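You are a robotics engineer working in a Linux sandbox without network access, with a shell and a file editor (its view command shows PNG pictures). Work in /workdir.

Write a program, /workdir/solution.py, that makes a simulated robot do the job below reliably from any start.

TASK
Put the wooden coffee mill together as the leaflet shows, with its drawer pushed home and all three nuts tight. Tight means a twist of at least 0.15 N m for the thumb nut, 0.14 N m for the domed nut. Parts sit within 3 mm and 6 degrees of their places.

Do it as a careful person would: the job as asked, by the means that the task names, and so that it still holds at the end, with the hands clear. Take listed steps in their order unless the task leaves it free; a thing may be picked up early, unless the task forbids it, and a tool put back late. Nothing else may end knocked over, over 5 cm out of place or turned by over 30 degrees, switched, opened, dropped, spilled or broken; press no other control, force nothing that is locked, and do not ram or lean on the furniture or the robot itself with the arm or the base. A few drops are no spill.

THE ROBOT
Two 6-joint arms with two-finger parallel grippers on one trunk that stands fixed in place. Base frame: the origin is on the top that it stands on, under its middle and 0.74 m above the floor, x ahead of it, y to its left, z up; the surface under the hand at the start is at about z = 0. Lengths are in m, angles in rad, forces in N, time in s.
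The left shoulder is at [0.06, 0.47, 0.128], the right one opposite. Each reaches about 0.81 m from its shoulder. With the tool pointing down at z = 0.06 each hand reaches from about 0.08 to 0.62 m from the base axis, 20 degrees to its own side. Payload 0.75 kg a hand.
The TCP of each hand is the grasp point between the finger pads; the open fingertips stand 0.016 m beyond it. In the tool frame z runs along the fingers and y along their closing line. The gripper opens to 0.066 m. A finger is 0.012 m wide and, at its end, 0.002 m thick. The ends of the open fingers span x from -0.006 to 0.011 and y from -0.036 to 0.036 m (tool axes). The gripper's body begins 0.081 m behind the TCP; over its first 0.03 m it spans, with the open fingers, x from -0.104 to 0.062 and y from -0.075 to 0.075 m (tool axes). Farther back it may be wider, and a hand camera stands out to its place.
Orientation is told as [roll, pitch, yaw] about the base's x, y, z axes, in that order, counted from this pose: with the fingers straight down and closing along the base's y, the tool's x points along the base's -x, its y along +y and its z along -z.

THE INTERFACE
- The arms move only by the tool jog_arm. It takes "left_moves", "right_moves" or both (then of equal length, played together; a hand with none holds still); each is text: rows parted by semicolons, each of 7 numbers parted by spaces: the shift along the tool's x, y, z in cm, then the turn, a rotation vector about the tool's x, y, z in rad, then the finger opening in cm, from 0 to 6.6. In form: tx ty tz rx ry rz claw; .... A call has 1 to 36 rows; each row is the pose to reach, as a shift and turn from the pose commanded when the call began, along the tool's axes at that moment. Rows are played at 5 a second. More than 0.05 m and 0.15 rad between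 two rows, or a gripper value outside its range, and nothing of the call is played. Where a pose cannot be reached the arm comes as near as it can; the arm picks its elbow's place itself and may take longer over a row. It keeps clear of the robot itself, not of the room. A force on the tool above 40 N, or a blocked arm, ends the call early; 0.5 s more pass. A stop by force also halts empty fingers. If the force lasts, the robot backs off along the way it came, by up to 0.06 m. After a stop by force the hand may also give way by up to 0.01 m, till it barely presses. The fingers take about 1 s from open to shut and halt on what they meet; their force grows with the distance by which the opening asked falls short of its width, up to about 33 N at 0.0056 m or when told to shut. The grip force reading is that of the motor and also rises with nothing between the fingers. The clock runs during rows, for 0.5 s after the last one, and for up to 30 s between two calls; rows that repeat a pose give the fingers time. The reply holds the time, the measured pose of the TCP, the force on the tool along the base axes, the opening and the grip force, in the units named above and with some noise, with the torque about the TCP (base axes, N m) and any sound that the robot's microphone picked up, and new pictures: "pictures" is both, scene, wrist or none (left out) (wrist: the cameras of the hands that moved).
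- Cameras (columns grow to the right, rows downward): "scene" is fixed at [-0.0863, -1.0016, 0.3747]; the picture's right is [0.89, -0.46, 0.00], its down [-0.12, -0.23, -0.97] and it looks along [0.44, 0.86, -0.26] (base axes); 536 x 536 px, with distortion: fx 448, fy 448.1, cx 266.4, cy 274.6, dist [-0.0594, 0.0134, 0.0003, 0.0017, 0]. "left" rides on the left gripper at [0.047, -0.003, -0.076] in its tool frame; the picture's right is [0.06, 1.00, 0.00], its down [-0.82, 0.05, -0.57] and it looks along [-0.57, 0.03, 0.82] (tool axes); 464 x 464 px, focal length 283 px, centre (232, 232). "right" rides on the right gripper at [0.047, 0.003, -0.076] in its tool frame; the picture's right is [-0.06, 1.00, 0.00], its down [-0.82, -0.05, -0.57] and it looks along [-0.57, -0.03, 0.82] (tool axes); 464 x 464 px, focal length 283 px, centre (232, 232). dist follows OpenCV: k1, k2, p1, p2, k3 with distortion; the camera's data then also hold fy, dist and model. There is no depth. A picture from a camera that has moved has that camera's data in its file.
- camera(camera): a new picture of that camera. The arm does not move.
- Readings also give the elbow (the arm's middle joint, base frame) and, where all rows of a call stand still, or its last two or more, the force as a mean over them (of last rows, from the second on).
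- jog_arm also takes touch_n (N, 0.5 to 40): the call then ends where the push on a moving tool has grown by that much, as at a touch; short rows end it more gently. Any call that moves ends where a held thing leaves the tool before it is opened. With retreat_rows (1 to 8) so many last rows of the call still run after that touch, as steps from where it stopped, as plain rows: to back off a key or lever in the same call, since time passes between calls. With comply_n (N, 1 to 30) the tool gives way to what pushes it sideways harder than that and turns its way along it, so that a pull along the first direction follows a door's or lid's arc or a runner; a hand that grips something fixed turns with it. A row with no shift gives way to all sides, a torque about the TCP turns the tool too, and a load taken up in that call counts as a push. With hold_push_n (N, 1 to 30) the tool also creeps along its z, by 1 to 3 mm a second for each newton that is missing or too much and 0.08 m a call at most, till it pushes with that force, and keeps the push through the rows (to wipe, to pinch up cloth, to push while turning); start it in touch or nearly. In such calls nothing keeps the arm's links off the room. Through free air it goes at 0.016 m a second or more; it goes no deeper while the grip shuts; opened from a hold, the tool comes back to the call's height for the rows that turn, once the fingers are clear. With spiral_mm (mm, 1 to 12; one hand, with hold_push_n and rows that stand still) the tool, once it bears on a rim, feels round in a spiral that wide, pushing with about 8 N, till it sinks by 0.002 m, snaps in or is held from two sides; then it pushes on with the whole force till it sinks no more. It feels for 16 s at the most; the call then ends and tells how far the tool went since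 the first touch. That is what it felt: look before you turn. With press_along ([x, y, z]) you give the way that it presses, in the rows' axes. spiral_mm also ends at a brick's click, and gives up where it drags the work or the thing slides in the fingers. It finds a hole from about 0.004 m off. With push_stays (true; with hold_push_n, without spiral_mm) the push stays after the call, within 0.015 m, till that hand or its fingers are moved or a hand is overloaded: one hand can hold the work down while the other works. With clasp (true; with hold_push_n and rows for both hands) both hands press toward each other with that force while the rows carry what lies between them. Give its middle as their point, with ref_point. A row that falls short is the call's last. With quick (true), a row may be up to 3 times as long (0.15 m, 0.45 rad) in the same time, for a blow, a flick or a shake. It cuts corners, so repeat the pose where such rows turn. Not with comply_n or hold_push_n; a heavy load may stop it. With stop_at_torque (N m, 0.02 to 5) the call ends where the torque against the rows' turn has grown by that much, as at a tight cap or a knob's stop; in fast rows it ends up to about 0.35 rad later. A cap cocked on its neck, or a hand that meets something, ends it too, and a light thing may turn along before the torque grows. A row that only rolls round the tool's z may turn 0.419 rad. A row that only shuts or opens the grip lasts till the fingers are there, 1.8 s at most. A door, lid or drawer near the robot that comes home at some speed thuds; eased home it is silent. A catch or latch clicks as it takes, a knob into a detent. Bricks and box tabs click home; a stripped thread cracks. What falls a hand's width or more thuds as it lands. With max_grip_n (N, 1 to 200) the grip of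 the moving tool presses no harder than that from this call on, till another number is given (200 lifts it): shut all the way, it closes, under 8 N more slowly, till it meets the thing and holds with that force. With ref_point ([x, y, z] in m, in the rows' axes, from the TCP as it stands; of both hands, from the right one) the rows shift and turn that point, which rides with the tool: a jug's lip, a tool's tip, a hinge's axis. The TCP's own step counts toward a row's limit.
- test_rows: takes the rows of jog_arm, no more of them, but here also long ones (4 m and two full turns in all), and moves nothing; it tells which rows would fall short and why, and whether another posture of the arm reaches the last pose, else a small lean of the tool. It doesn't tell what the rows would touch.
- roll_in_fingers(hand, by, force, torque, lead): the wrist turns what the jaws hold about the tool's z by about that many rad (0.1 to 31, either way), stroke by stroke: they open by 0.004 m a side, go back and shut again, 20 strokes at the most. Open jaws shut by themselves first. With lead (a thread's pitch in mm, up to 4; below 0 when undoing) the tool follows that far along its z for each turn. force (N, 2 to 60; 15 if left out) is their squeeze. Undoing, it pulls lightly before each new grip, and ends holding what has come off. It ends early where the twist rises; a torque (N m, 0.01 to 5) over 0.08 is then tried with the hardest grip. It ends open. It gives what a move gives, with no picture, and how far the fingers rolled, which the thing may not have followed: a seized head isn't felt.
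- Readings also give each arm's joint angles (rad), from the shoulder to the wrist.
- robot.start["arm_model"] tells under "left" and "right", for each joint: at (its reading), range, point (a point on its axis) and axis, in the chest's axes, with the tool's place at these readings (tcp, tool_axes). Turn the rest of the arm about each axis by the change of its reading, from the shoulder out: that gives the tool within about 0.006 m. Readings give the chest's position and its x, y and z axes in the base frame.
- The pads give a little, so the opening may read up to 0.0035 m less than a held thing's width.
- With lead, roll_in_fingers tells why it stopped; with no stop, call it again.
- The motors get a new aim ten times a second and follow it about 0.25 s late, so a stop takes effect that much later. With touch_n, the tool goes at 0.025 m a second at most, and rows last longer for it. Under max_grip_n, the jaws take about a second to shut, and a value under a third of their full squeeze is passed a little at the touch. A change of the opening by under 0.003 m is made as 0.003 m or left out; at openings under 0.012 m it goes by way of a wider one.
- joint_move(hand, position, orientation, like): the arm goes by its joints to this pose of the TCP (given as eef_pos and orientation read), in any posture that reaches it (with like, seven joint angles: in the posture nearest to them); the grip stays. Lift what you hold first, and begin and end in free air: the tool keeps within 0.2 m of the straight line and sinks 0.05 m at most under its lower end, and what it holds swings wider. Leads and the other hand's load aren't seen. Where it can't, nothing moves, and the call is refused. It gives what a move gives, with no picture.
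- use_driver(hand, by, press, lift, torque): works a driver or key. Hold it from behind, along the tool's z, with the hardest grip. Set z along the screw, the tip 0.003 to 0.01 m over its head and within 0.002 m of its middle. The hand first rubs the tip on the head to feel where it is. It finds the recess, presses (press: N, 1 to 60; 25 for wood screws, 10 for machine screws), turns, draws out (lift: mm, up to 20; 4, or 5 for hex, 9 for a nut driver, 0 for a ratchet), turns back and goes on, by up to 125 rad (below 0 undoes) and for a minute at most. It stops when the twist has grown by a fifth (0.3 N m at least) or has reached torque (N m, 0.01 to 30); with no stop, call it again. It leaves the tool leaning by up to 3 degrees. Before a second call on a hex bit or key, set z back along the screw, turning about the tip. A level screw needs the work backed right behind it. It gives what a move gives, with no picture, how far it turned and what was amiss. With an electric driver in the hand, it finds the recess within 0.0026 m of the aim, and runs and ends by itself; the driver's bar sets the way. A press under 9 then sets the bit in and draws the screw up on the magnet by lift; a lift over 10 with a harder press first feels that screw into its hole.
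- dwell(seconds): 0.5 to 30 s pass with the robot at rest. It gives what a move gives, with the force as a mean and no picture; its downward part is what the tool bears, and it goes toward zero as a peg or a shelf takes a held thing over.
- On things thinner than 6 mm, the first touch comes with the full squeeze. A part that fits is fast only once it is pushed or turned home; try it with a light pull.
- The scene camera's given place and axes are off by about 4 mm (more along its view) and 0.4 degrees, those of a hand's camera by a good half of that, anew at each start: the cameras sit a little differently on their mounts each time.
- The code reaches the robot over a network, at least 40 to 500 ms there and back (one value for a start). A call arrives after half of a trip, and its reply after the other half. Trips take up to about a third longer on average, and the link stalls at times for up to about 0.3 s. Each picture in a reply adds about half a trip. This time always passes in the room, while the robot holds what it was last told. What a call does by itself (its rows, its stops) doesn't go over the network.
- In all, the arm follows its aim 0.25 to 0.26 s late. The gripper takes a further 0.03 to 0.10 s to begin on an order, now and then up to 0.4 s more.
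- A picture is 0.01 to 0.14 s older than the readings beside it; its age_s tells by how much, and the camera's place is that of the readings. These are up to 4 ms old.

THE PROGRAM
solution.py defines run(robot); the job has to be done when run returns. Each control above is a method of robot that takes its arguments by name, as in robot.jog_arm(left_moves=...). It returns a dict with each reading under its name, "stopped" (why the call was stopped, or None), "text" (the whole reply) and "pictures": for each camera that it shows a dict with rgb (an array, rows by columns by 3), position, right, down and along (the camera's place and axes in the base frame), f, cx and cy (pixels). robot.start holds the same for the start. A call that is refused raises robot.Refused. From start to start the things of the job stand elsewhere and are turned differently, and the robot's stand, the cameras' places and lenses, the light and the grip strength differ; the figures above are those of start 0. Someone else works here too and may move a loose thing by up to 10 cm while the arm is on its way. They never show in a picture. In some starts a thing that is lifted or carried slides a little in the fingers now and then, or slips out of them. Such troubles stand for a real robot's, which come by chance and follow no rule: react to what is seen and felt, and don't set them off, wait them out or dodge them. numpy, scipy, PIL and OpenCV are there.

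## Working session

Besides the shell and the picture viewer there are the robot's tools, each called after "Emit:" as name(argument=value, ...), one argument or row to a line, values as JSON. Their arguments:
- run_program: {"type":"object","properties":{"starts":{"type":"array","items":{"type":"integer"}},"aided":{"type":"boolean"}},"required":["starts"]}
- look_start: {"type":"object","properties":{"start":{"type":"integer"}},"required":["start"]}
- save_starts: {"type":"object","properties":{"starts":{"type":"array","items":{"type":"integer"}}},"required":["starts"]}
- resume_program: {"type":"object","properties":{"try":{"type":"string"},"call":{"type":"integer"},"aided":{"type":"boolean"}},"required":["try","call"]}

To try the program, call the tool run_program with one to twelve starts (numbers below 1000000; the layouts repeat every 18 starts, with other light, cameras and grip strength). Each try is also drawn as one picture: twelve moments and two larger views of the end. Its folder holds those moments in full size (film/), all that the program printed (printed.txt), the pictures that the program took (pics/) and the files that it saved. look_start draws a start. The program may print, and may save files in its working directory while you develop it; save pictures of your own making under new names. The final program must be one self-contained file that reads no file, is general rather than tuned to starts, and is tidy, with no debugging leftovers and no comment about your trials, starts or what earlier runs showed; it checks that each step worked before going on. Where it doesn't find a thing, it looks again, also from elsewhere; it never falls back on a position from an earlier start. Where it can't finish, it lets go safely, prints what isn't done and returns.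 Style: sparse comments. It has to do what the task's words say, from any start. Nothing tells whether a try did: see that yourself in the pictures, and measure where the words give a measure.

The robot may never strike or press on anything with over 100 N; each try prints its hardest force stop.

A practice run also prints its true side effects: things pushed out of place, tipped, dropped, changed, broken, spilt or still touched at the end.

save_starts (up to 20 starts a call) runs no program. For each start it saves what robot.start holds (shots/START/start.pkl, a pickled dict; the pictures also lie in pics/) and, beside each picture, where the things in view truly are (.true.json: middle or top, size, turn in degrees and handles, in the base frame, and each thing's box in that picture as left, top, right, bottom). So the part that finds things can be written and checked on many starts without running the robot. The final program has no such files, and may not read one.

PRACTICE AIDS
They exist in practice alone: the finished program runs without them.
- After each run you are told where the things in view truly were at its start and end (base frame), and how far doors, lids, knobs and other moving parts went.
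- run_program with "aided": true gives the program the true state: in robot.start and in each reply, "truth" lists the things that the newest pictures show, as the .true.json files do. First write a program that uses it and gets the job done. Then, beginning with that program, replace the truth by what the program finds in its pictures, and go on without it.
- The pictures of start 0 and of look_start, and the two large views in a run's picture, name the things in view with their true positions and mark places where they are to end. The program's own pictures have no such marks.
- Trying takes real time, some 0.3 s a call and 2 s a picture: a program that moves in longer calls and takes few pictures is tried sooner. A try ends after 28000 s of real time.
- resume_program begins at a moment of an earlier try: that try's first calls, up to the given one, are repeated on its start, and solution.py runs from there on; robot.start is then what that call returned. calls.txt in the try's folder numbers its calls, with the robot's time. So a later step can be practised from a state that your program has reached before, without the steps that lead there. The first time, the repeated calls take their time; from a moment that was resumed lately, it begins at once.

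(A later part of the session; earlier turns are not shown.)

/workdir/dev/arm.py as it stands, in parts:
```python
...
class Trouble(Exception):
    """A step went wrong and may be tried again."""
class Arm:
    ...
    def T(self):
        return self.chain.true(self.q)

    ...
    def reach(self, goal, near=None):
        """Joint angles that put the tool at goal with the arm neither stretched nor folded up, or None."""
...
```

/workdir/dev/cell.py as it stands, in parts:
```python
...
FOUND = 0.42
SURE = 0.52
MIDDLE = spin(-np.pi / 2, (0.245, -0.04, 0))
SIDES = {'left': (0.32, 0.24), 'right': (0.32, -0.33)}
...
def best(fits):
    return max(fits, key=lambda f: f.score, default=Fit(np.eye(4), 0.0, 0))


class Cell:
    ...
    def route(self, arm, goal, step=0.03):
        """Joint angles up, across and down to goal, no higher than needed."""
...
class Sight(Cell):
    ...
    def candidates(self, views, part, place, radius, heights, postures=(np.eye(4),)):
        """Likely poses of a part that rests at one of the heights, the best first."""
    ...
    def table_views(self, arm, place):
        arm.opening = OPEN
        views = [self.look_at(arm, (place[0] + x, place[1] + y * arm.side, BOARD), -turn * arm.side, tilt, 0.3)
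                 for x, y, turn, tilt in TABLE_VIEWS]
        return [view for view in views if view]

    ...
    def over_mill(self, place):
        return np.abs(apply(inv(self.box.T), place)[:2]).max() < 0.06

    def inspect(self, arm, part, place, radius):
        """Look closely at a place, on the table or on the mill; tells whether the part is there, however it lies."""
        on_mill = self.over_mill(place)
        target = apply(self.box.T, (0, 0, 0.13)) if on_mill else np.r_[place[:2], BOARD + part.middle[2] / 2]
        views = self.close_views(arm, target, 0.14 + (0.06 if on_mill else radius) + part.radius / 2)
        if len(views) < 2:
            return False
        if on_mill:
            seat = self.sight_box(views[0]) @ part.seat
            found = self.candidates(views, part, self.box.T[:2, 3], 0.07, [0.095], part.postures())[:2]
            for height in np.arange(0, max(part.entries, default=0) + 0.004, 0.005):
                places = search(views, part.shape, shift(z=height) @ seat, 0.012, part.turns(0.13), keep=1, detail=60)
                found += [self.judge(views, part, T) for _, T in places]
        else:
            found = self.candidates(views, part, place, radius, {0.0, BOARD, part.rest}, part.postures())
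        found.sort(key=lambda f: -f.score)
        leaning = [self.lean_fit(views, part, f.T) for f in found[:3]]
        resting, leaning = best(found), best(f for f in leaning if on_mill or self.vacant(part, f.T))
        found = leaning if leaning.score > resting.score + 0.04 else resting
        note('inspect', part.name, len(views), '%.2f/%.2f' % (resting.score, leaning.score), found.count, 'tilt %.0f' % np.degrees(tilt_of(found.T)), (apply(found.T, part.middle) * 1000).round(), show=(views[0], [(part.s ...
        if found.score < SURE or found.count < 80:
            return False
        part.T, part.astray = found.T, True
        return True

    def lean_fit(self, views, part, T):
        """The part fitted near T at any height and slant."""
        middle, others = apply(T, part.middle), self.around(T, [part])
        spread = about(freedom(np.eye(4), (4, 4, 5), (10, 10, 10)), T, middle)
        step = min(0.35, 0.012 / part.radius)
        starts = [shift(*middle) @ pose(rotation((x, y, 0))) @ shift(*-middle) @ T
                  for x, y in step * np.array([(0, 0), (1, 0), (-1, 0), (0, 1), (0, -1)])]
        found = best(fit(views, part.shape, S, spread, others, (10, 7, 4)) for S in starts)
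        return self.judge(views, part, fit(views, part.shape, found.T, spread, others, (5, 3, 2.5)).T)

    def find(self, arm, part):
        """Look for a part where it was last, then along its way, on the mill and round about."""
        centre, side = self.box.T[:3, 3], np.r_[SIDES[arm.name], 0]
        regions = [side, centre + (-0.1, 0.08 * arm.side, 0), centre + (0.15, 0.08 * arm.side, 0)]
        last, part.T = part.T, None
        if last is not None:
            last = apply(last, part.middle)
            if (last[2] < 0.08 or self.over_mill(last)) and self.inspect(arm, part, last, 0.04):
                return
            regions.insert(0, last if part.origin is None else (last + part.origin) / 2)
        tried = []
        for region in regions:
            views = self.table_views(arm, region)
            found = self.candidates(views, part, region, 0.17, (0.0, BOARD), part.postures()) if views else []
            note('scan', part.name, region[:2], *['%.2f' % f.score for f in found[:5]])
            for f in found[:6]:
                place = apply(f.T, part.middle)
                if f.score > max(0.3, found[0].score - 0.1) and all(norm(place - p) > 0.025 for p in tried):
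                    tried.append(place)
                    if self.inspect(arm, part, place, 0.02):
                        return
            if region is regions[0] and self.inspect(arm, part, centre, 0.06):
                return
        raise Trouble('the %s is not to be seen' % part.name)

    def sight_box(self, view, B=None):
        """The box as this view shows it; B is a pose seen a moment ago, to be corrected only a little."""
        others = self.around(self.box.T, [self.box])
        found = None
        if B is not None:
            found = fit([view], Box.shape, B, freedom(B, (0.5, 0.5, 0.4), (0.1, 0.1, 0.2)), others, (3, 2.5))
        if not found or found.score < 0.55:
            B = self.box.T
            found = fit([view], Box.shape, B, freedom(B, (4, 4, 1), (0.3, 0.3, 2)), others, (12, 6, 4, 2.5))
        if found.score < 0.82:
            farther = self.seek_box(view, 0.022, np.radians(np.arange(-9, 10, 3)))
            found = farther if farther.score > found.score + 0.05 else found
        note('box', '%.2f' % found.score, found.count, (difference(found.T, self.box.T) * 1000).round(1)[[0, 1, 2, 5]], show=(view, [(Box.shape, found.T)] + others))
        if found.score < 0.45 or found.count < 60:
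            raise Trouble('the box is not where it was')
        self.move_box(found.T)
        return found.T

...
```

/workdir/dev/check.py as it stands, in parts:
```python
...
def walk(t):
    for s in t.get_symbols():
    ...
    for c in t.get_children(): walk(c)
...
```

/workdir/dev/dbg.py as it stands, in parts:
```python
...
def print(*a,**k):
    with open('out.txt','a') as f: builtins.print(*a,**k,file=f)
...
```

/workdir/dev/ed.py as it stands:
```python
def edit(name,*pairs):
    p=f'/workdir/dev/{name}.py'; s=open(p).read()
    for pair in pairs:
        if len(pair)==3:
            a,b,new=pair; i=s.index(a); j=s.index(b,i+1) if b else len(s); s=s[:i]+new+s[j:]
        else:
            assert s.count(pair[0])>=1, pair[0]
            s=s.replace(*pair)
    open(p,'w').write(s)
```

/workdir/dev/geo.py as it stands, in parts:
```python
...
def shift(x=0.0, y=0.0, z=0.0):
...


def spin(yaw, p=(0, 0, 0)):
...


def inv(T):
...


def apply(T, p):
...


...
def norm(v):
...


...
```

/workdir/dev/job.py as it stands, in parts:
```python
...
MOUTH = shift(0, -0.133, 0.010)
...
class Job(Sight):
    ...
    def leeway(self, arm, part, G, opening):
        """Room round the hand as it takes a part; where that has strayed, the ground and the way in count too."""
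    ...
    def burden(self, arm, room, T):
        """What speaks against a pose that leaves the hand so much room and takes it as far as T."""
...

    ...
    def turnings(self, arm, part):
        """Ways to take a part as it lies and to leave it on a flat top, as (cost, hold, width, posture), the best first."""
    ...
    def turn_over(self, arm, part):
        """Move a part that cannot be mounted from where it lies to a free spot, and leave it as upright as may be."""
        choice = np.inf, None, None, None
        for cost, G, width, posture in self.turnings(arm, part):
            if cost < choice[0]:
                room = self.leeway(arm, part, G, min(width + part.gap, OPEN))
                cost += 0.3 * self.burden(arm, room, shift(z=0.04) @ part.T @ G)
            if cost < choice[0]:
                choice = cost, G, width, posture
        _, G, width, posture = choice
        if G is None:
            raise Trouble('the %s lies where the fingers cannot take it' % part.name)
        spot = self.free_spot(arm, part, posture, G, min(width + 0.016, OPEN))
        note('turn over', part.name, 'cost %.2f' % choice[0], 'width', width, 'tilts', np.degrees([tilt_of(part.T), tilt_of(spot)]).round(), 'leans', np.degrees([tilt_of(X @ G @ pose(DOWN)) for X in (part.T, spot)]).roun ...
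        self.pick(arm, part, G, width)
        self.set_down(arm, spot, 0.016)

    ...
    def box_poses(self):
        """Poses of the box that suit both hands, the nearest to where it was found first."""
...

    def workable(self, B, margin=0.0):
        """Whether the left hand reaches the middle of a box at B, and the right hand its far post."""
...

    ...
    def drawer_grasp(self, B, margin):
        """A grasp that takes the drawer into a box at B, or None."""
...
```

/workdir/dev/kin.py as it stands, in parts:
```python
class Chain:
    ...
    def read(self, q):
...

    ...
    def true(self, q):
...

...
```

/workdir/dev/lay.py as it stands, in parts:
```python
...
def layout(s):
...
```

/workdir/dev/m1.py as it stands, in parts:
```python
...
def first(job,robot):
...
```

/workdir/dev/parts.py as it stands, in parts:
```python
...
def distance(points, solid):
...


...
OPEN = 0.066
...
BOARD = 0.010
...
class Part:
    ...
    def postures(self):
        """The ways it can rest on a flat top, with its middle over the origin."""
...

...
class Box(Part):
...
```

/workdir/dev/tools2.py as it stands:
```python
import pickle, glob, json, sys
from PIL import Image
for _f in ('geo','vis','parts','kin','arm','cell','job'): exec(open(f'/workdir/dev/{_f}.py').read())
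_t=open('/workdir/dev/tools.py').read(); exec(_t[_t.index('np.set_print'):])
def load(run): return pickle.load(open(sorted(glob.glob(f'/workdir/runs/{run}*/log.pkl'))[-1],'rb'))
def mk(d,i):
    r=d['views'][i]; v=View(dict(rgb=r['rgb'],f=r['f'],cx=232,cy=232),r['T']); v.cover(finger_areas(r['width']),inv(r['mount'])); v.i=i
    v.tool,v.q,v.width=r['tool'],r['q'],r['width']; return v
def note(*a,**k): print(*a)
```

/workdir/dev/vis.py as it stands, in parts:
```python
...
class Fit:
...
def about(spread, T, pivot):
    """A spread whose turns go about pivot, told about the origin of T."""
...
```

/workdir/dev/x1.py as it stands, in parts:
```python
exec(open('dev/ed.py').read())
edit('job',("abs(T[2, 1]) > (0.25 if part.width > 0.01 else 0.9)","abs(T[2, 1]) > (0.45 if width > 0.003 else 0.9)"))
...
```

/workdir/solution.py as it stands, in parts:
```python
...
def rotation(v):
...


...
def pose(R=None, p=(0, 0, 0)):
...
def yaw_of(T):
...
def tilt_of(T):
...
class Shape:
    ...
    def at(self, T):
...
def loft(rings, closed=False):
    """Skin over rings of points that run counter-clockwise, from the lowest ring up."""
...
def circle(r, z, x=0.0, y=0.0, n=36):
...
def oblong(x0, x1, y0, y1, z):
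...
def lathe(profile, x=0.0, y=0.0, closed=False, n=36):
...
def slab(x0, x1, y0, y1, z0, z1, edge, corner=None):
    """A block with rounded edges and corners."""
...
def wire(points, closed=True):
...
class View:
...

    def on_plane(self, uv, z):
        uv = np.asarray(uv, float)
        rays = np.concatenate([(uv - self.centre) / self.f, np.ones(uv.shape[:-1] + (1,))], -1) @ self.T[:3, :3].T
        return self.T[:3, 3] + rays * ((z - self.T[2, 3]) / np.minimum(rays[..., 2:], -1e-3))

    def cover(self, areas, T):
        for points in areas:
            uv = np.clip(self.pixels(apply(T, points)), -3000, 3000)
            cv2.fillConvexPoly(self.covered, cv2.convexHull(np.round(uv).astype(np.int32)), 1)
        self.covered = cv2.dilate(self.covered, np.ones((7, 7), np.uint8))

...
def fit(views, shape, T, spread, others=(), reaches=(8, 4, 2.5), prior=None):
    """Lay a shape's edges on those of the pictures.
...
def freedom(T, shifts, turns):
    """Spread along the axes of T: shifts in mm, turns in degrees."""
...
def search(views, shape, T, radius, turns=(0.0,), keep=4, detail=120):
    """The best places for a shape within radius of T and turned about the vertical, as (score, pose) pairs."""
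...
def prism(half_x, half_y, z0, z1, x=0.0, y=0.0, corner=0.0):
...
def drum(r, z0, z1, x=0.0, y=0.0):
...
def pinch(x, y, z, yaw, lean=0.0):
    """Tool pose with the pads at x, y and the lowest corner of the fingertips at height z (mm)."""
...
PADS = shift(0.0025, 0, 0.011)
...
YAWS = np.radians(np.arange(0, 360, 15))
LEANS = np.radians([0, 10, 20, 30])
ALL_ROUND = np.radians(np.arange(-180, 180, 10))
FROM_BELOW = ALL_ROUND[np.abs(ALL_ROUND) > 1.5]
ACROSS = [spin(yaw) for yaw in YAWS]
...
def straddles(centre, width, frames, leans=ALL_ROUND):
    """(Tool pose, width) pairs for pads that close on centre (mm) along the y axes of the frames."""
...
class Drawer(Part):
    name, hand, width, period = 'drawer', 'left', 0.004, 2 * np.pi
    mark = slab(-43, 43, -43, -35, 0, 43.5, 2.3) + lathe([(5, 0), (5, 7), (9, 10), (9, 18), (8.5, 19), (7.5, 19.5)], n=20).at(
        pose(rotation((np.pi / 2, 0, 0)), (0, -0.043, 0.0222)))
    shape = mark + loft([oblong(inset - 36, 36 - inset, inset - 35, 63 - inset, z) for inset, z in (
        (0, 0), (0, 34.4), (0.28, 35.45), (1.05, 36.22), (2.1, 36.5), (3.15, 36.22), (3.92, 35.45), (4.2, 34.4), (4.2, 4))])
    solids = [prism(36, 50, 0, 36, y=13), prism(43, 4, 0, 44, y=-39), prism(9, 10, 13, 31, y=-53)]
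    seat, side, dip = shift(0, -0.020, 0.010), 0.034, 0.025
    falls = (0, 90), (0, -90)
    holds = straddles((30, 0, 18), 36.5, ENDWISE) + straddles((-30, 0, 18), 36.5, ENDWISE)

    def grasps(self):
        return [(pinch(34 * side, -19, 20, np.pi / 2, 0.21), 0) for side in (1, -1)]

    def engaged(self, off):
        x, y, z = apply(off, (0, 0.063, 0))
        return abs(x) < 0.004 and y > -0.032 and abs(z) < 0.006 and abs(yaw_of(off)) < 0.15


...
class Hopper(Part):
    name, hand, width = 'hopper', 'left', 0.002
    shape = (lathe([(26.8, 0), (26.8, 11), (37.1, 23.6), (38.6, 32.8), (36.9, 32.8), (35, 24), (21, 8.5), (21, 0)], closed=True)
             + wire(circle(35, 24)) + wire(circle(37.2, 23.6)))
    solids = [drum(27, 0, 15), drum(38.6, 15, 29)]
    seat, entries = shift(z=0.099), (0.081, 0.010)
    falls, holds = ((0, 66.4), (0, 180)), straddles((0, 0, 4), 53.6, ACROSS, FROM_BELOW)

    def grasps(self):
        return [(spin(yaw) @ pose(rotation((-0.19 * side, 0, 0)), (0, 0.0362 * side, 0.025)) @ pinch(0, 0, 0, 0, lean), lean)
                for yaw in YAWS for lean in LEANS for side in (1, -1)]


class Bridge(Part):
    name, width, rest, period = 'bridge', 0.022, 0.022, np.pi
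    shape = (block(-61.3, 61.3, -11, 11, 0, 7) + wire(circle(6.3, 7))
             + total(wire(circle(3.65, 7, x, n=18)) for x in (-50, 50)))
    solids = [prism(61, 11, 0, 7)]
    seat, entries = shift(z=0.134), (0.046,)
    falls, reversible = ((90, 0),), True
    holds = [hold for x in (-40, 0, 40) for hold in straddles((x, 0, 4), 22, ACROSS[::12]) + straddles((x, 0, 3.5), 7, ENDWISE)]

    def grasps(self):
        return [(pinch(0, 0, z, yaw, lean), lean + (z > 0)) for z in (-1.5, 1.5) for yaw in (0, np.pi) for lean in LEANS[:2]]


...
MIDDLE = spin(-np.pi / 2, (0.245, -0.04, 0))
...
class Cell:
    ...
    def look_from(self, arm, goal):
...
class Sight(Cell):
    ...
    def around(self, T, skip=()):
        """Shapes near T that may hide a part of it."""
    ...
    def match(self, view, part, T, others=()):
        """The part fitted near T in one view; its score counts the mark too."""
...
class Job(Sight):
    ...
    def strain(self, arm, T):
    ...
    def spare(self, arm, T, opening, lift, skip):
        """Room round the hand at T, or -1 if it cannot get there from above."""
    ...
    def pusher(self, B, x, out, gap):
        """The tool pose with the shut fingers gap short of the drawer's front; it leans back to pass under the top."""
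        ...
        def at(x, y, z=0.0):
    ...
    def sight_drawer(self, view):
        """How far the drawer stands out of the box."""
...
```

```bash
cd /workdir; export OMP_NUM_THREADS=1; python3 - <<'E'
exec(open('dev/ed.py').read())
edit('cell',
("SURE = 0.52\n","LIKELY = 0.47\nSURE = 0.52\n"),
('''        """Look closely at a place, on the table or on the mill; tells whether the part is there, however it lies."""''',
 '''        """Look closely at a place, on the table or on the mill, for the part in any posture."""'''),
("""        if len(views) < 2:
            return False
""","""        if len(views) < 2:
            return NOTHING
"""),
("""        if found.score < SURE or found.count < 80:
""","""    def lean_fit(""","""        return found if found.count >= 80 else NOTHING

"""),
("""    def find(self, arm, part):
""","""    def sight_box(self""",'''    def sightings(self, arm, part, last):
        """Look for a part where it was last, then along its way, on the mill and round about."""
        centre, side = self.box.T[:3, 3], np.r_[SIDES[arm.name], 0]
        regions = [side, centre + (-0.1, 0.08 * arm.side, 0), centre + (0.15, 0.08 * arm.side, 0)]
        if last is not None:
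            last = apply(last, part.middle)
            if last[2] < 0.08 or self.over_mill(last):
                yield self.inspect(arm, part, last, 0.04)
            regions.insert(0, last if part.origin is None else (last + part.origin) / 2)
        tried = []
        for region in regions:
            views = self.table_views(arm, region)
            found = self.candidates(views, part, region, 0.17, (0.0, BOARD), part.postures()) if views else []
            note('scan', part.name, region[:2], *['%.2f' % f.score for f in found[:5]])
            for f in found[:6]:
                place = apply(f.T, part.middle)
                if f.score > max(0.3, found[0].score - 0.1) and all(norm(place - p) > 0.025 for p in tried):
                    tried.append(place)
                    yield self.inspect(arm, part, place, 0.02)
            if region is regions[0]:
                yield self.inspect(arm, part, centre, 0.06)

    def find(self, arm, part):
        last, part.T, found = part.T, None, NOTHING
        for sighting in self.sightings(arm, part, last):
            found = best([found, sighting])
            if found.score > SURE:
                break
        if found.score < LIKELY:
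            raise Trouble('the %s is not to be seen' % part.name)
        part.T, part.astray = found.T, True

'''),
("default=Fit(np.eye(4), 0.0, 0))","default=NOTHING)"),
("MIDDLE = spin(","NOTHING = Fit(np.eye(4), 0.0, 0)\nMIDDLE = spin("))
edit('job',
("""        choice = np.inf, None, None, None
        for cost, G, width, posture in self.turnings(arm, part):
""","""        _, G, width, posture = choice
""","""        choice, options = (np.inf, None, None, None), self.turnings(arm, part)
        for graze in (0, 0.002, 0.005):
            for cost, G, width, posture in options:
                if cost < choice[0]:
                    room = self.leeway(arm, part, G, min(width + part.gap, OPEN)) + graze
                    cost += 0.3 * self.burden(arm, room, shift(z=0.04) @ part.T @ G)
                if cost < choice[0]:
                    choice = cost, G, width, posture
            if choice[0] < np.inf:
                break
"""))
E
grep -n "\.score = \|found.score +=" dev/cell.py dev/job.py; cat dev/lay.py; cat > dev/y5.py <<'E'
exec(open('/workdir/dev/lay.py').read())
def note(*a,**k): pass
for s in range(18):
    job=layout(s); job.home=job.box.T; a=job.left; p=job.drawer
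    ok=job.drawer_grasp(job.box.T,0.007) is not None and job.workable(job.box.T)
    B=job.box.T if ok else next((B for B in job.box_poses() if job.drawer_grasp(B,0.014) is not None),None)
    job.box.T=B; G=job.drawer_grasp(B,0.007); a.load=p,inv(G); a.width=0.003; a.q=a.reach(shift(z=0.03)@p.T@G); out=[]
    for dip in (0,0.025):
        p.dip=dip; way=job.route(a,B@shift(z=0.04)@MOUTH@G); Ts=[a.chain.true(q)@inv(G) for q in way]
        near=min(min(distance(apply(inv(B)@T,p.points),x).min() for x in Box.solids) for T in Ts[:-6])
        out.append('max z %.3f n %d near box %.3f'%(max(T[2,3] for T in Ts),len(way),near))
    print(s,*out,sep=' | ')
E
python3 dev/y5.py
```

```text
dev/cell.py:195:                found.score = 0.65 * found.score + 0.35 * mark.score
exec(open('/workdir/dev/tools2.py').read())
import time
NAMES={'drawer':'grounds drawer','burr ring':'burr ring','burr shaft':'burr shaft','hopper':'brass hopper','bridge':'shaft bridge','thumb nut':'thumb nut','collar':'notched collar','crank':'mill crank','domed nut':'domed nut','box':'mill box'}
def layout(s):
    class R: start=pickle.load(open(f'/workdir/shots/{s}/start.pkl','rb'))
    job=Job(R); seen={}
    for f in glob.glob(f'/workdir/shots/{s}/pics/*.true.json'): seen.update(truth({'truth':json.load(open(f))['things']}))
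    job.box.T=tpose(seen['mill box']); n=0
    for p in job.steps:
        name=NAMES[p.name]
        if p.name=='thumb nut': name+=('','2')[n]; n+=1
        if name not in seen: p.T=job.steps[0].T@shift(0.135,-0.03); continue
        p.T=tpose(seen[name])
        if p.name=='crank': p.T=p.T@shift(-0.0435)
    job.unseen={}
    return job
0 | max z 0.113 n 20 near box 0.018 | max z 0.141 n 23 near box 0.024
1 | max z 0.114 n 20 near box 0.018 | max z 0.140 n 22 near box 0.034
2 | max z 0.190 n 30 near box 0.015 | max z 0.216 n 34 near box 0.044
3 | max z 0.111 n 21 near box 0.015 | max z 0.140 n 24 near box 0.042
4 | max z 0.181 n 28 near box 0.021 | max z 0.209 n 31 near box 0.045
5 | max z 0.181 n 28 near box 0.021 | max z 0.203 n 31 near box 0.039
6 | max z 0.198 n 30 near box 0.024 | max z 0.212 n 32 near box 0.038
7 | max z 0.114 n 22 near box 0.018 | max z 0.140 n 24 near box 0.032
8 | max z 0.194 n 32 near box 0.021 | max z 0.222 n 35 near box 0.045
9 | max z 0.187 n 29 near box 0.023 | max z 0.209 n 32 near box 0.038
10 | max z 0.162 n 29 near box 0.038 | max z 0.192 n 33 near box 0.046
11 | max z 0.202 n 32 near box 0.025 | max z 0.216 n 34 near box 0.037
12 | max z 0.183 n 28 near box 0.023 | max z 0.205 n 31 near box 0.041
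13 | max z 0.195 n 30 near box 0.021 | max z 0.222 n 34 near box 0.045
14 | max z 0.187 n 29 near box 0.016 | max z 0.206 n 31 near box 0.042
15 | max z 0.114 n 21 near box 0.018 | max z 0.140 n 22 near box 0.017
16 | max z 0.112 n 21 near box 0.017 | max z 0.140 n 24 near box 0.029
17 | max z 0.182 n 28 near box 0.017 | max z 0.201 n 31 near box 0.041
```

```bash
cd /workdir; awk '/\[197\] inspect/,/\[240\]/' runs/046_start137/out.txt | head -24 | cut -c1-200
```

```text
[197] inspect drawer 3 0.67/0.67 1179.0 tilt 0 [-32. 122.  22.] <20 v84>
   TRUTH mill box [0.272, -0.033] -71/0; grounds drawer [-246 -241   21] 115/0
[197] box off [ 16.3  11.8 350. ]
[199] box 0.81 473 [-0.2  0.5  0.2  0.6] <21 v87>
[204] settled 1.75 [-0.2 -0.1  0.2]
Trouble with the drawer: the left fingers met something.
   TRUTH mill box [0.272, -0.033] -71/0; grounds drawer [-246 -241   21] 115/0
[212] find box 0.83 433 [ 0.1 -0.8 -0.2 -1.9] <22 v88>
[218] inspect drawer 3 0.67/0.68 1105.0 tilt 0 [-32. 122.  22.] <23 v89>
   TRUTH mill box [0.272, -0.033] -71/0; grounds drawer [-246 -241   21] 115/0
[218] box off [ 16.1  11.5 348.7]
[220] box 0.83 466 [-0.3  1.1  0.3  1.6] <24 v92>
[224] settled 1.5 [ 0.5 -0.4  0.1]
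[228] closed [-0.1  1.2 -0.5] width 0.0425 33.1
[232] box 0.84 371 [ 1.1  2.6  0.5 44.9] <25 v93>
[232] box off [ 1.3  3.6 39.9]
[232] drawer grasp [ 0.034  -0.0188  0.0374] 12.032113697747281
[234] box 0.82 579 [-0.7 -1.1  0.6 -2.8] <26 v94>
[235] box 0.85 338 [-0.2  1.2 -0.1  3.3] <27 v95>
[238] refind drawer 0.69 [ 0.4  1.  -1.9  0.5] <28 v96>
[240] refind drawer 0.66 [-0.   0.1  0.5 -0.5] <29 v97>
```

```bash
cd /workdir; export OMP_NUM_THREADS=1; python3 - <<'E'
import pickle,numpy as np
d=pickle.load(open('runs/046_start137/log.pkl','rb'))
L=d['log']
for i in list(range(199,211))+list(range(221,229)):
    c,k,r=L[i]
    T={t['name']:t for t in r.get('truth') or []}
    b=T.get('mill box')
    h='left'
    print(i,c,{a:(b_ if not isinstance(b_,str) else (len(b_.split(';')) if a!='camera' else b_)) for a,b_ in k.items()}, r.get(h+'_eef_pos'), r.get(h+'_orientation'), r.get(h+'_ft_force'), r.get(h+'_grip_width'), b and (b['centre'],b['yaw'],b['tilt']))
E
sed -n '/def close_on/,/arm.grip(0)/p' dev/job.py | head -3 >/dev/null
```

```text
199 jog_arm {'left_moves': 12} [0.2424, -0.0423, 0.1132] [0.005, 0.045, -1.265] [6.8, -22.0, 3.1] 0.058 ([0.272, -0.033, 0.077], -71.0, 0)
200 jog_arm {'left_moves': 10} [0.2412, -0.0409, 0.1175] [0.016, 0.04, -1.27] [6.5, -19.4, 2.6] 0.058 ([0.272, -0.033, 0.077], -71.0, 0)
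201 jog_arm {'left_moves': 10} [0.2415, -0.0402, 0.1166] [0.016, 0.044, -1.269] [7.9, -21.0, 2.3] 0.058 ([0.272, -0.033, 0.077], -71.0, 0)
202 jog_arm {'left_moves': 10} [0.24, -0.0409, 0.1172] [0.01, 0.051, -1.274] [-2.0, 4.0, -5.6] 0.058 ([0.272, -0.033, 0.077], -71.0, 0)
203 jog_arm {'left_moves': 10} [0.2408, -0.0417, 0.1176] [0.01, 0.036, -1.27] [6.2, -21.0, 3.6] 0.058 ([0.272, -0.033, 0.077], -71.0, 0)
204 jog_arm {'left_moves': 9} [0.2408, -0.0407, 0.1062] [0.012, 0.042, -1.271] [5.6, -18.0, 3.2] 0.058 ([0.272, -0.033, 0.077], -71.0, 0)
205 jog_arm {'left_moves': 6} [0.2409, -0.041, 0.1062] [0.012, 0.038, -1.27] [6.9, -17.2, 2.9] 0.058 ([0.272, -0.033, 0.077], -71.0, 0)
206 jog_arm {'left_moves': 3} [0.241, -0.0412, 0.1066] [0.012, 0.036, -1.271] [0.7, -1.2, -1.9] 0.058 ([0.272, -0.033, 0.077], -71.0, 0)
207 jog_arm {'left_moves': 2} [0.2415, -0.042, 0.1104] [0.017, 0.033, -1.27] [-6.7, 17.1, -3.8] 0.058 ([0.272, -0.033, 0.077], -71.0, 0)
208 jog_arm {'left_moves': 2} [0.2414, -0.042, 0.1109] [0.015, 0.033, -1.27] [-2.5, 5.8, -1.2] 0.066 ([0.272, -0.033, 0.077], -71.0, 0)
209 jog_arm {'right_moves': 2} [0.2413, -0.042, 0.1108] [0.015, 0.033, -1.27] [-2.2, 4.8, -0.7] 0.066 ([0.272, -0.033, 0.077], -71.0, 0)
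210 jog_arm {'left_moves': 11} [0.2078, 0.1131, 0.2415] [0.014, -0.149, -1.195] [4.3, -9.7, 5.2] 0.066 ([0.272, -0.033, 0.077], -71.0, 0)
221 jog_arm {'left_moves': 10} [0.241, -0.0419, 0.116] [0.014, 0.042, -1.267] [7.4, -21.1, 2.2] 0.058 ([0.272, -0.033, 0.077], -71.0, 0)
222 jog_arm {'left_moves': 10} [0.2413, -0.0401, 0.1175] [0.01, 0.049, -1.265] [2.4, -7.1, -1.6] 0.058 ([0.272, -0.033, 0.077], -71.0, 0)
223 jog_arm {'left_moves': 10} [0.2414, -0.0417, 0.1177] [0.014, 0.038, -1.271] [7.4, -20.8, 3.4] 0.058 ([0.272, -0.033, 0.077], -71.0, 0)
224 jog_arm {'left_moves': 9} [0.2416, -0.0416, 0.1084] [0.007, 0.038, -1.269] [6.6, -18.1, 2.6] 0.058 ([0.272, -0.033, 0.077], -71.0, 0)
225 jog_arm {'left_moves': 6} [0.2413, -0.0405, 0.0996] [0.007, 0.042, -1.269] [6.8, -20.9, 2.2] 0.058 ([0.272, -0.033, 0.077], -71.0, 0)
226 jog_arm {'left_moves': 2} [0.2409, -0.04, 0.1] [0.005, 0.044, -1.271] [-3.9, 8.7, -2.8] 0.058 ([0.272, -0.033, 0.077], -71.0, 0)
227 jog_arm {'left_moves': 2} [0.2407, -0.04, 0.1011] [0.005, 0.046, -1.27] [-4.1, 12.0, -0.3] 0.0425 ([0.271, -0.03, 0.077], -68.0, 0)
228 jog_arm {'left_moves': 12} [0.2232, -0.0378, 0.1009] [-0.007, 0.05, -1.618] [5.5, -13.1, 0.5] 0.0425 ([0.257, -0.042, 0.077], -88.0, 0)
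```

```bash
cd /workdir; ./f; cat dev/check.py; python3 -m pyflakes solution.py 2>&1 | head; awk 'length>130' solution.py | wc -l; awk 'length>130{print FILENAME": "NR": "length": "$0}' solution.py; head -14 solution.py; python3 - <<'E'
import ast,re
src=open('/workdir/solution.py').read(); t=ast.parse(src)
names=[n.id for n in ast.walk(t) if isinstance(n,ast.Name) and isinstance(n.ctx,ast.Load)]+[n.attr for n in ast.walk(t) if isinstance(n,ast.Attribute) and isinstance(n.ctx,ast.Load)]
names=set(names)
for n in ast.walk(t):
    if isinstance(n,(ast.FunctionDef,ast.ClassDef)) and n.name not in names and not n.name.startswith('__'): print('unused def',n.name)
    if isinstance(n,ast.Attribute) and isinstance(n.ctx,ast.Store) and n.attr not in names: print('unused attr',n.attr,n.lineno)
    if isinstance(n,ast.Name) and isinstance(n.ctx,ast.Store) and n.id not in names and n.id!='_': print('unused name',n.id,n.lineno)
    if isinstance(n,ast.FunctionDef):
        loads={m.id for m in ast.walk(n) if isinstance(m,ast.Name) and isinstance(m.ctx,ast.Load)}
        for m in ast.walk(n):
            if isinstance(m,ast.Name) and isinstance(m.ctx,ast.Store) and m.id not in loads and m.id!='_': print('unused local',n.name,m.id)
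        for a in n.args.args:
            if a.arg not in loads and a.arg!='self': print('unused arg',n.name,a.arg)
E
```

```text
ok 2041 lines
import symtable,builtins,sys
src=open('/workdir/solution.py').read(); top=symtable.symtable(src,'solution.py','exec')
known={"RESUME"}|{s.get_name() for s in top.get_symbols() if s.is_assigned() or s.is_imported() or s.is_namespace()}|set(dir(builtins))
def walk(t):
    for s in t.get_symbols():
        if s.is_referenced() and s.is_global() and s.get_name() not in known: print('UNDEFINED',s.get_name(),'in',t.get_name())
    for c in t.get_children(): walk(c)
walk(top); exec(compile(src,'solution.py','exec'),{'__name__':'x'}); print('ok',src.count('\n'),'lines')
python3.13: No module named pyflakes
12
solution.py: 417: 131:         rings += [np.linspace(a, b, int(norm(b - a) / 0.007) + 1, endpoint=False) for a, b in zip(corners, np.roll(corners, 1, 0))]
solution.py: 555: 131:     holds = (straddles((0, 0, 9), 40, ACROSS, FROM_BELOW) + straddles((0, 0, 32.5), 40, ACROSS, ALL_ROUND[np.abs(ALL_ROUND) < 0.9])
solution.py: 1197: 131:         places = search(views, board.shape, spin(yaw_of(MIDDLE), (*place, 0)), 0.1, np.radians(np.arange(-21, 22, 3.5)), detail=80)
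solution.py: 1309: 137:         return best(fit([view], Box.shape, T, freedom(T, (3, 3, 1), (0.3, 0.3, 3)), held + [(s, T @ X) for s, X in mounted], (6, 4, 2.5))
solution.py: 1349: 139:         slides = [(0, z, roll, pitch) for z in (0, 0.004, 0.008) for roll, pitch in ((0, 0), (0.06, 0), (-0.06, 0), (0, 0.13), (0, -0.13))]
solution.py: 1428: 136:         options = [(2 * cost + 0.15 * self.strain(arm, part.T @ G) + 0.5 * self.strain(arm, self.box.T @ seat @ key @ G), G, seat @ key)
solution.py: 1544: 133:         spots = [] if board.T is None else [board.T @ spin(yaw, (x, y, BOARD)) @ posture for x in grid for y in grid for yaw in YAWS]
solution.py: 1549: 133:                 if ((np.abs(local[:, :2]) > board.solids[0][3:5] - margin).any() or self.room(apply(T, part.points), [part]) < margin
solution.py: 1679: 144:         found = best(fit([view], Drawer.mark, B @ shift(y=-out) @ Drawer.seat, freedom(B, (0.7, 3, 0.5 + 40 * out), (0.3 + 50 * out, 0.3, 0.7)),
solution.py: 1693: 133:             out = self.sight_drawer(self.look_from(arm, shift(z=0.04) @ self.pusher(self.box.T, x, out, 0.008 + max(0, 0.03 - out))))
solution.py: 1763: 149:         found = best(fit([view], part.shape, T @ pose(rotation((0, droop, 0)), (0, 0, 0.03 * droop)), spread, self.around(T, [part]), (8, 6, 4, 2.5))
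solution.py: 1911: 132:             found = best(fit([view], crank.shape, T, freedom(T, (0.7, 0.7, 0.7), (0.5, 2, 4)), self.around(T, [crank]), (8, 4, 2.5))
import cv2
import numpy as np
from scipy.spatial.transform import Rotation as Rot

DOWN = np.diag([-1.0, 1.0, -1.0])
UP = np.array([0.0, 0.0, 1.0])


def rotation(v):
    return cv2.Rodrigues(np.asarray(v, float))[0]


def rotvec(R):
    return Rot.from_matrix(R).as_rotvec()
unused def run
unused def on_plane
```

```bash
cd /workdir; awk 'length>120{print NR": "length": "$0}' solution.py | cut -c1-175; grep -l on_plane dev/*.py | tr '\n' ' '
```

```text
344: 124:                 seen += cv2.warpPerspective(maps[direction], warp, seen.shape, flags=cv2.WARP_INVERSE_MAP, borderValue=0.15)
417: 131:         rings += [np.linspace(a, b, int(norm(b - a) / 0.007) + 1, endpoint=False) for a, b in zip(corners, np.roll(corners, 1, 0))]
493: 124:         return norm(off[:2, 3]) < 0.003 and abs(off[2, 3]) < 0.003 + 0.035 * self.droop and tilt_of(off) < 0.12 + self.droop
532: 126:     mark = slab(-43, 43, -43, -35, 0, 43.5, 2.3) + lathe([(5, 0), (5, 7), (9, 10), (9, 18), (8.5, 19), (7.5, 19.5)], n=20).at(
535: 124:         (0, 0), (0, 34.4), (0.28, 35.45), (1.05, 36.22), (2.1, 36.5), (3.15, 36.22), (3.92, 35.45), (4.2, 34.4), (4.2, 4))])
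555: 131:     holds = (straddles((0, 0, 9), 40, ACROSS, FROM_BELOW) + straddles((0, 0, 32.5), 40, ACROSS, ALL_ROUND[np.abs(ALL_ROUND) < 0.9])
578: 128:     shape = (lathe([(26.8, 0), (26.8, 11), (37.1, 23.6), (38.6, 32.8), (36.9, 32.8), (35, 24), (21, 8.5), (21, 0)], closed=True)
585: 125:         return [(spin(yaw) @ pose(rotation((-0.19 * side, 0, 0)), (0, 0.0362 * side, 0.025)) @ pinch(0, 0, 0, 0, lean), lean)
596: 128:     holds = [hold for x in (-40, 0, 40) for hold in straddles((x, 0, 4), 22, ACROSS[::12]) + straddles((x, 0, 3.5), 7, ENDWISE)]
599: 125:         return [(pinch(0, 0, z, yaw, lean), lean + (z > 0)) for z in (-1.5, 1.5) for yaw in (0, np.pi) for lean in LEANS[:2]]
621: 121:     teeth = np.tile((16.65, 18.4, 18.4, 16.65), 12)[:, None] * np.c_[np.cos(angles), np.sin(angles), np.zeros(48)] / 1000
764: 122:         rows = [' '.join('%.4f' % v for v in np.r_[D[:3, 3] * 100, rotvec(D[:3, :3]), self.opening * 100]) for D in steps]
1106: 123:                 places = search([view], Box.shape, B, min(radius, 0.07), (-0.1, 0, 0.1) if radius > 0.03 else (0,), keep=3)
1134: 126:                 found = best(fit([view], finger_edges(arm.width), S, spread, reaches=(8, 6, 4, 2.5), prior=T) for S in starts)
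1135: 121:                 change = np.block([[-np.eye(3), -np.cross(found.T[:3, 3], np.eye(3)).T], [np.zeros((3, 3)), -np.eye(3)]])
1154: 130:             mark = fit([view], part.mark, found.T, freedom(T, (0.2, 0.2, 0), (0, 0, 0)), [(part.shape, found.T), *others], (2.5,))
1197: 131:         places = search(views, board.shape, spin(yaw_of(MIDDLE), (*place, 0)), 0.1, np.radians(np.arange(-21, 22, 3.5)), detail=80)
1309: 137:         return best(fit([view], Box.shape, T, freedom(T, (3, 3, 1), (0.3, 0.3, 3)), held + [(s, T @ X) for s, X in mounted], (6, 4, 2.5))
1335: 124:         found = best(self.match(view, part, T, others) for _, T in search([view], part.shape, part.T, 0.012, turns, keep=6))
1345: 129:             spread = about(freedom(view.tool, shifts, np.multiply(turns, (1, 1, part.period > 0))), T, (view.tool @ PADS)[:3, 3])
1349: 139:         slides = [(0, z, roll, pitch) for z in (0, 0.004, 0.008) for roll, pitch in ((0, 0), (0.06, 0), (-0.06, 0), (0, 0.13), (0, -0.13))]
1351: 130:         starts = [PADS @ pose(rotation((roll, pitch, 0)), (x, 0, z)) @ inv(PADS) @ arm.grasped[0] for x, z, roll, pitch in slides]
1417: 122:         """The grasp and the seat that suit the arm and leave it room at both ends; a part in the hand keeps its grasp."""
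1428: 136:         options = [(2 * cost + 0.15 * self.strain(arm, part.T @ G) + 0.5 * self.strain(arm, self.box.T @ seat @ key @ G), G, seat @ key)
1495: 124:         """Ways to take a part as it lies and to leave it on a flat top, as (cost, hold, width, posture), the best first."""
1510: 126:             costs = (np.abs(np.arccos(np.clip(ups @ G[2, :3], -1, 1)) - part.goal) + 100 * np.maximum(foot - lowest[width], 0)
1544: 133:         spots = [] if board.T is None else [board.T @ spin(yaw, (x, y, BOARD)) @ posture for x in grid for y in grid for yaw in YAWS]
1549: 133:                 if ((np.abs(local[:, :2]) > board.solids[0][3:5] - margin).any() or self.room(apply(T, part.points), [part]) < margin
1587: 128:                        if min(self.spare(arm, B @ G, 0.058, 0.04, [self.box, self.drawer]) for B in (self.box.T, goal)) > 0.008]
1613: 121:         middle, post = B[:2, 3] - self.left.chain.shoulder[:2], (apply(B, (-0.05, 0, 0)) - self.right.chain.shoulder)[:2]
1679: 144:         found = best(fit([view], Drawer.mark, B @ shift(y=-out) @ Drawer.seat, freedom(B, (0.7, 3, 0.5 + 40 * out), (0.3 + 50 * out, 0.3, 0.7)),
1693: 133:             out = self.sight_drawer(self.look_from(arm, shift(z=0.04) @ self.pusher(self.box.T, x, out, 0.008 + max(0, 0.03 - out))))
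1722: 121:             if reached < lowest or reached - height > 0.008 and before - arm.T[2, 3] < 0.001 or reached - height > 0.014:
1763: 149:         found = best(fit([view], part.shape, T @ pose(rotation((0, droop, 0)), (0, 0, 0.03 * droop)), spread, self.around(T, [part]), (8, 6, 4, 2.5))
1809: 122:         """Twist a seated nut, with a fresh hold in the middle of the pads each time, until one of the torques is felt."""
1911: 132:             found = best(fit([view], crank.shape, T, freedom(T, (0.7, 0.7, 0.7), (0.5, 2, 4)), self.around(T, [crank]), (8, 4, 2.5))
dev/final_040.py dev/vis.py dev/vis_v3.py 
```

```bash
cd /workdir; cp solution.py /tmp/before.py; python3 - <<'E'
exec(open('dev/ed.py').read())
edit('geo',("import cv2\nimport numpy",'''"""Puts the coffee mill together as the leaflet shows.

The hand cameras find every piece by laying its shape on the edges in their pictures. Views of the box
first calibrate both arms. Each step is checked by sight or by feel, and taken up again if it went wrong.
"""
import cv2
import numpy'''))
edit('vis',
("    def on_plane(","    def cover(",""),
("seen.shape, flags=cv2.WARP_INVERSE_MAP, borderValue=0.15)","seen.shape, flags=cv2.WARP_INVERSE_MAP,\n                                            borderValue=0.15)"))
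edit('parts',
("endpoint=False) for a, b in zip(corners","endpoint=False)\n                  for a, b in zip(corners"),
("        return norm(off[:2, 3]) < 0.003 and abs(off[2, 3]) < 0.003 + 0.035 * self.droop and tilt_of(off) < 0.12 + self.droop",
 "        return (norm(off[:2, 3]) < 0.003 and abs(off[2, 3]) < 0.003 + 0.035 * self.droop\n                and tilt_of(off) < 0.12 + self.droop)"),
("    mark = slab(-43, 43, -43, -35","    solids = [prism(36, 50",
'''    knob = lathe([(5, 0), (5, 7), (9, 10), (9, 18), (8.5, 19), (7.5, 19.5)], n=20)
    mark = slab(-43, 43, -43, -35, 0, 43.5, 2.3) + knob.at(pose(rotation((np.pi / 2, 0, 0)), (0, -0.043, 0.0222)))
    wall = ((0, 0), (0, 34.4), (0.28, 35.45), (1.05, 36.22), (2.1, 36.5), (3.15, 36.22), (3.92, 35.45), (4.2, 34.4),
            (4.2, 4))
    shape = mark + loft([oblong(inset - 36, 36 - inset, inset - 35, 63 - inset, z) for inset, z in wall])
'''),
("ACROSS, FROM_BELOW) + straddles((0, 0, 32.5), 40, ACROSS, ALL_ROUND[np.abs(ALL_ROUND) < 0.9])\n","ACROSS, FROM_BELOW) + straddles((0, 0, 32.5), 40, ACROSS, FROM_ABOVE)\n"),
("FROM_BELOW = ","FROM_ABOVE = ALL_ROUND[np.abs(ALL_ROUND) < 0.9]\nFROM_BELOW = "),
("    shape = (lathe([(26.8, 0)","    solids = [drum(27, 0, 15)",
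'''    wall = [(26.8, 0), (26.8, 11), (37.1, 23.6), (38.6, 32.8), (36.9, 32.8), (35, 24), (21, 8.5), (21, 0)]
    shape = lathe(wall, closed=True) + wire(circle(35, 24)) + wire(circle(37.2, 23.6))
'''),
("        return [(spin(yaw) @ pose(rotation((-0.19","\n\n\nclass Bridge",
'''        rims = [pose(rotation((-0.19 * side, 0, 0)), (0, 0.0362 * side, 0.025)) for side in (1, -1)]
        return [(spin(yaw) @ rim @ pinch(0, 0, 0, 0, lean), lean) for yaw in YAWS for lean in LEANS for rim in rims]'''),
("for x in (-40, 0, 40) for hold in","for x in (-40, 0, 40)\n             for hold in"),
("lean + (z > 0)) for z in","lean + (z > 0))\n                for z in"),
("    teeth = np.tile((16.65, 18.4, 18.4, 16.65), 12)[:, None] * np.c_[np.cos(angles), np.sin(angles), np.zeros(48)] / 1000",
 "    radii = np.tile((16.65, 18.4, 18.4, 16.65), 12)\n    teeth = radii[:, None] * np.c_[np.cos(angles), np.sin(angles), np.zeros(48)] / 1000"))
edit('arm',("self.opening * 100]) for D in steps]","self.opening * 100])\n                for D in steps]"))
edit('cell',
("                places = search([view], Box.shape, B, min(radius, 0.07), (-0.1, 0, 0.1) if radius > 0.03 else (0,), keep=3)",
 "                turns = (-0.1, 0, 0.1) if radius > 0.03 else (0,)\n                places = search([view], Box.shape, B, min(radius, 0.07), turns, keep=3)"),
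("reaches=(8, 6, 4, 2.5), prior=T) for S in starts)","reaches=(8, 6, 4, 2.5), prior=T)\n                             for S in starts)"),
("np.eye(3)).T], [np.zeros((3, 3)), -np.eye(3)]])","np.eye(3)).T],\n                                   [np.zeros((3, 3)), -np.eye(3)]])"),
("            mark = fit([view], part.mark, found.T, freedom(T, (0.2, 0.2, 0), (0, 0, 0)), [(part.shape, found.T), *others], (2.5,))",
 "            spread = freedom(T, (0.2, 0.2, 0), (0, 0, 0))\n            mark = fit([view], part.mark, found.T, spread, [(part.shape, found.T), *others], (2.5,))"),
("        places = search(views, board.shape, spin(yaw_of(MIDDLE), (*place, 0)), 0.1, np.radians(np.arange(-21, 22, 3.5)), detail=80)",
 "        turns = np.radians(np.arange(-21, 22, 3.5))\n        places = search(views, board.shape, spin(yaw_of(MIDDLE), (*place, 0)), 0.1, turns, detail=80)"),
("(0.3, 0.3, 3)), held + [(s, T @ X) for s, X in mounted], (6, 4, 2.5))","(0.3, 0.3, 3)),\n                        held + [(shape, T @ X) for shape, X in mounted], (6, 4, 2.5))"),
("        found = best(self.match(view, part, T, others) for _, T in search([view], part.shape, part.T, 0.012, turns, keep=6))",
 "        places = search([view], part.shape, part.T, 0.012, turns, keep=6)\n        found = best(self.match(view, part, T, others) for _, T in places)"),
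("""            spread = about(freedom(view.tool, shifts, np.multiply(turns, (1, 1, part.period > 0))), T, (view.tool @ PADS)[:3, 3])
            return fit([view], part.shape, T, spread, reaches=(8, 6, 4, 2.5))""",
"""            spread = freedom(view.tool, shifts, np.multiply(turns, (1, 1, part.period > 0)))
            return fit([view], part.shape, T, about(spread, T, (view.tool @ PADS)[:3, 3]), reaches=(8, 6, 4, 2.5))"""),
("for z in (0, 0.004, 0.008) for roll, pitch in","for z in (0, 0.004, 0.008)\n                  for roll, pitch in"),
("@ arm.grasped[0] for x, z, roll, pitch in slides]","@ arm.grasped[0]\n                  for x, z, roll, pitch in slides]"))
edit('job',
('"""The grasp and the seat that suit the arm and leave it room at both ends; a part in the hand keeps its grasp."""','"""The grasp and the seat that leave the arm room at both ends; a part in the hand keeps its grasp."""'),
("""        options = [(2 * cost + 0.15 * self.strain(arm, part.T @ G) + 0.5 * self.strain(arm, self.box.T @ seat @ key @ G), G, seat @ key)
                   for G, cost in ([(inv(arm.load[1]), 0)] if arm.load else part.grasps()) for seat in part.seats()]
""","""        grasps = [(inv(arm.load[1]), 0)] if arm.load else part.grasps()
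        seats = [seat @ key for seat in part.seats()]
        options = [(2 * cost + 0.15 * self.strain(arm, part.T @ G) + 0.5 * self.strain(arm, self.box.T @ seat @ G), G, seat)
                   for G, cost in grasps for seat in seats]
"""),
("0.5 * self.strain(arm, self.box.T @ seat @ G), G, seat)\n                   for G, cost in grasps","0.5 * self.strain(arm, self.box.T @ seat @ G),\n                    G, seat) for G, cost in grasps"),
('"""Ways to take a part as it lies and to leave it on a flat top, as (cost, hold, width, posture), the best first."""','"""Ways to take a part as it lies and leave it on a flat top: (cost, hold, width, posture), the best first."""'),
("- part.goal) + 100 * np.maximum(foot - lowest[width], 0)\n                     + 0.3","- part.goal)\n                     + 100 * np.maximum(foot - lowest[width], 0) + 0.3"),
("""        spots = [] if board.T is None else [board.T @ spin(yaw, (x, y, BOARD)) @ posture for x in grid for y in grid for yaw in YAWS]
        spots.sort(key=cost)
""","""        if board.T is None:
            raise Trouble('there is no board to put the %s on' % part.name)
        spots = [board.T @ spin(yaw, (x, y, BOARD)) @ posture for x in grid for y in grid for yaw in YAWS]
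        spots.sort(key=cost)
"""),
("- margin).any() or self.room(apply(T, part.points), [part]) < margin","- margin).any()\n                        or self.room(apply(T, part.points), [part]) < margin"),
("if min(self.spare(arm, B @ G, 0.058, 0.04, [self.box, self.drawer]) for B in (self.box.T, goal)) > 0.008]","if all(self.spare(arm, B @ G, 0.058, 0.04, [self.box, self.drawer]) > 0.008\n                              for B in (self.box.T, goal))]"),
("        middle, post = B[:2, 3] - self.left.chain.shoulder[:2], (apply(B, (-0.05, 0, 0)) - self.right.chain.shoulder)[:2]",
 "        middle = B[:2, 3] - self.left.chain.shoulder[:2]\n        post = (apply(B, (-0.05, 0, 0)) - self.right.chain.shoulder)[:2]"),
("Drawer.seat, freedom(B, (0.7, 3, 0.5 + 40 * out), (0.3 + 50 * out, 0.3, 0.7)),\n","Drawer.seat,\n                         freedom(B, (0.7, 3, 0.5 + 40 * out), (0.3 + 50 * out, 0.3, 0.7)),\n"),
("            out = self.sight_drawer(self.look_from(arm, shift(z=0.04) @ self.pusher(self.box.T, x, out, 0.008 + max(0, 0.03 - out))))",
 "            above = shift(z=0.04) @ self.pusher(self.box.T, x, out, 0.008 + max(0, 0.03 - out))\n            out = self.sight_drawer(self.look_from(arm, above))"),
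("            if reached < lowest or reached - height > 0.008 and before - arm.T[2, 3] < 0.001 or reached - height > 0.014:",
 "            halted = reached - height > 0.008 and before - arm.T[2, 3] < 0.001\n            if reached < lowest or halted or reached - height > 0.014:"),
("(0, 0, 0.03 * droop)), spread, self.around(T, [part]), (8, 6, 4, 2.5))\n                     for droop","(0, 0, 0.03 * droop)), spread,\n                         self.around(T, [part]), (8, 6, 4, 2.5)) for droop"),
('"""Twist a seated nut, with a fresh hold in the middle of the pads each time, until one of the torques is felt."""','"""Twist a seated nut, each time with a fresh hold in the middle of the pads, until a torque is felt."""'),
("(0.5, 2, 4)), self.around(T, [crank]), (8, 4, 2.5))","(0.5, 2, 4)),\n                             self.around(T, [crank]), (8, 4, 2.5))"))
E
./f; awk 'length>120{print NR": "length": "$0}' solution.py; python3 - <<'E'
import numpy as np
A={};B={}
exec(open('/tmp/before.py').read(),A); exec(open('/workdir/solution.py').read(),B)
for n in 'Drawer Ring Hopper Bridge Collar'.split():
    a,b=A[n](),B[n]()
    print(n,np.abs(a.shape.points-b.shape.points).max(), np.abs(np.array([g for g,_ in a.holds])-np.array([g for g,_ in b.holds])).max(), np.abs(np.array([g for g,_ in a.grasps()])-np.array([g for g,_ in b.grasps()])).max())
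E
diff <(python3 -c "import ast;print(ast.unparse(ast.parse(open('/tmp/before.py').read())))") <(python3 -c "import ast;print(ast.unparse(ast.parse(open('/workdir/solution.py').read())))") | grep -c '^[<>]'; grep -n "board.T is None\|board.T = " solution.py
```

```text
ok 2070 lines
1531: 121:                      + 100 * np.maximum(foot - lowest[width], 0) + 0.3 * np.arccos(-ups[:, 2]) + 0.5 * np.abs(ups[:, 1]))
Drawer 0.0 0.0 0.0
Ring 0.0 0.0 0.0
Hopper 0.0 0.0 0.0
Bridge 0.0 0.0 0.0
Collar 0.0 0.0 0.0
71
1213:        board.T = found.T if found.score > FOUND else None
1564:        if board.T is None:
```

```bash
cd /workdir; python3 - <<'E'
exec(open('dev/ed.py').read())
edit('job',("lowest[width], 0) + 0.3 * np.arccos(-ups[:, 2])","lowest[width], 0)\n                     + 0.3 * np.arccos(-ups[:, 2])"))
E
./f; awk 'length>120' solution.py; cp solution.py dev/final_047.py; grep -h "survey board" runs/04[2-6]*/out.txt | awk '{print $4}' | sort | head -3
```

```text
ok 2071 lines
0.53
0.53
0.59
```

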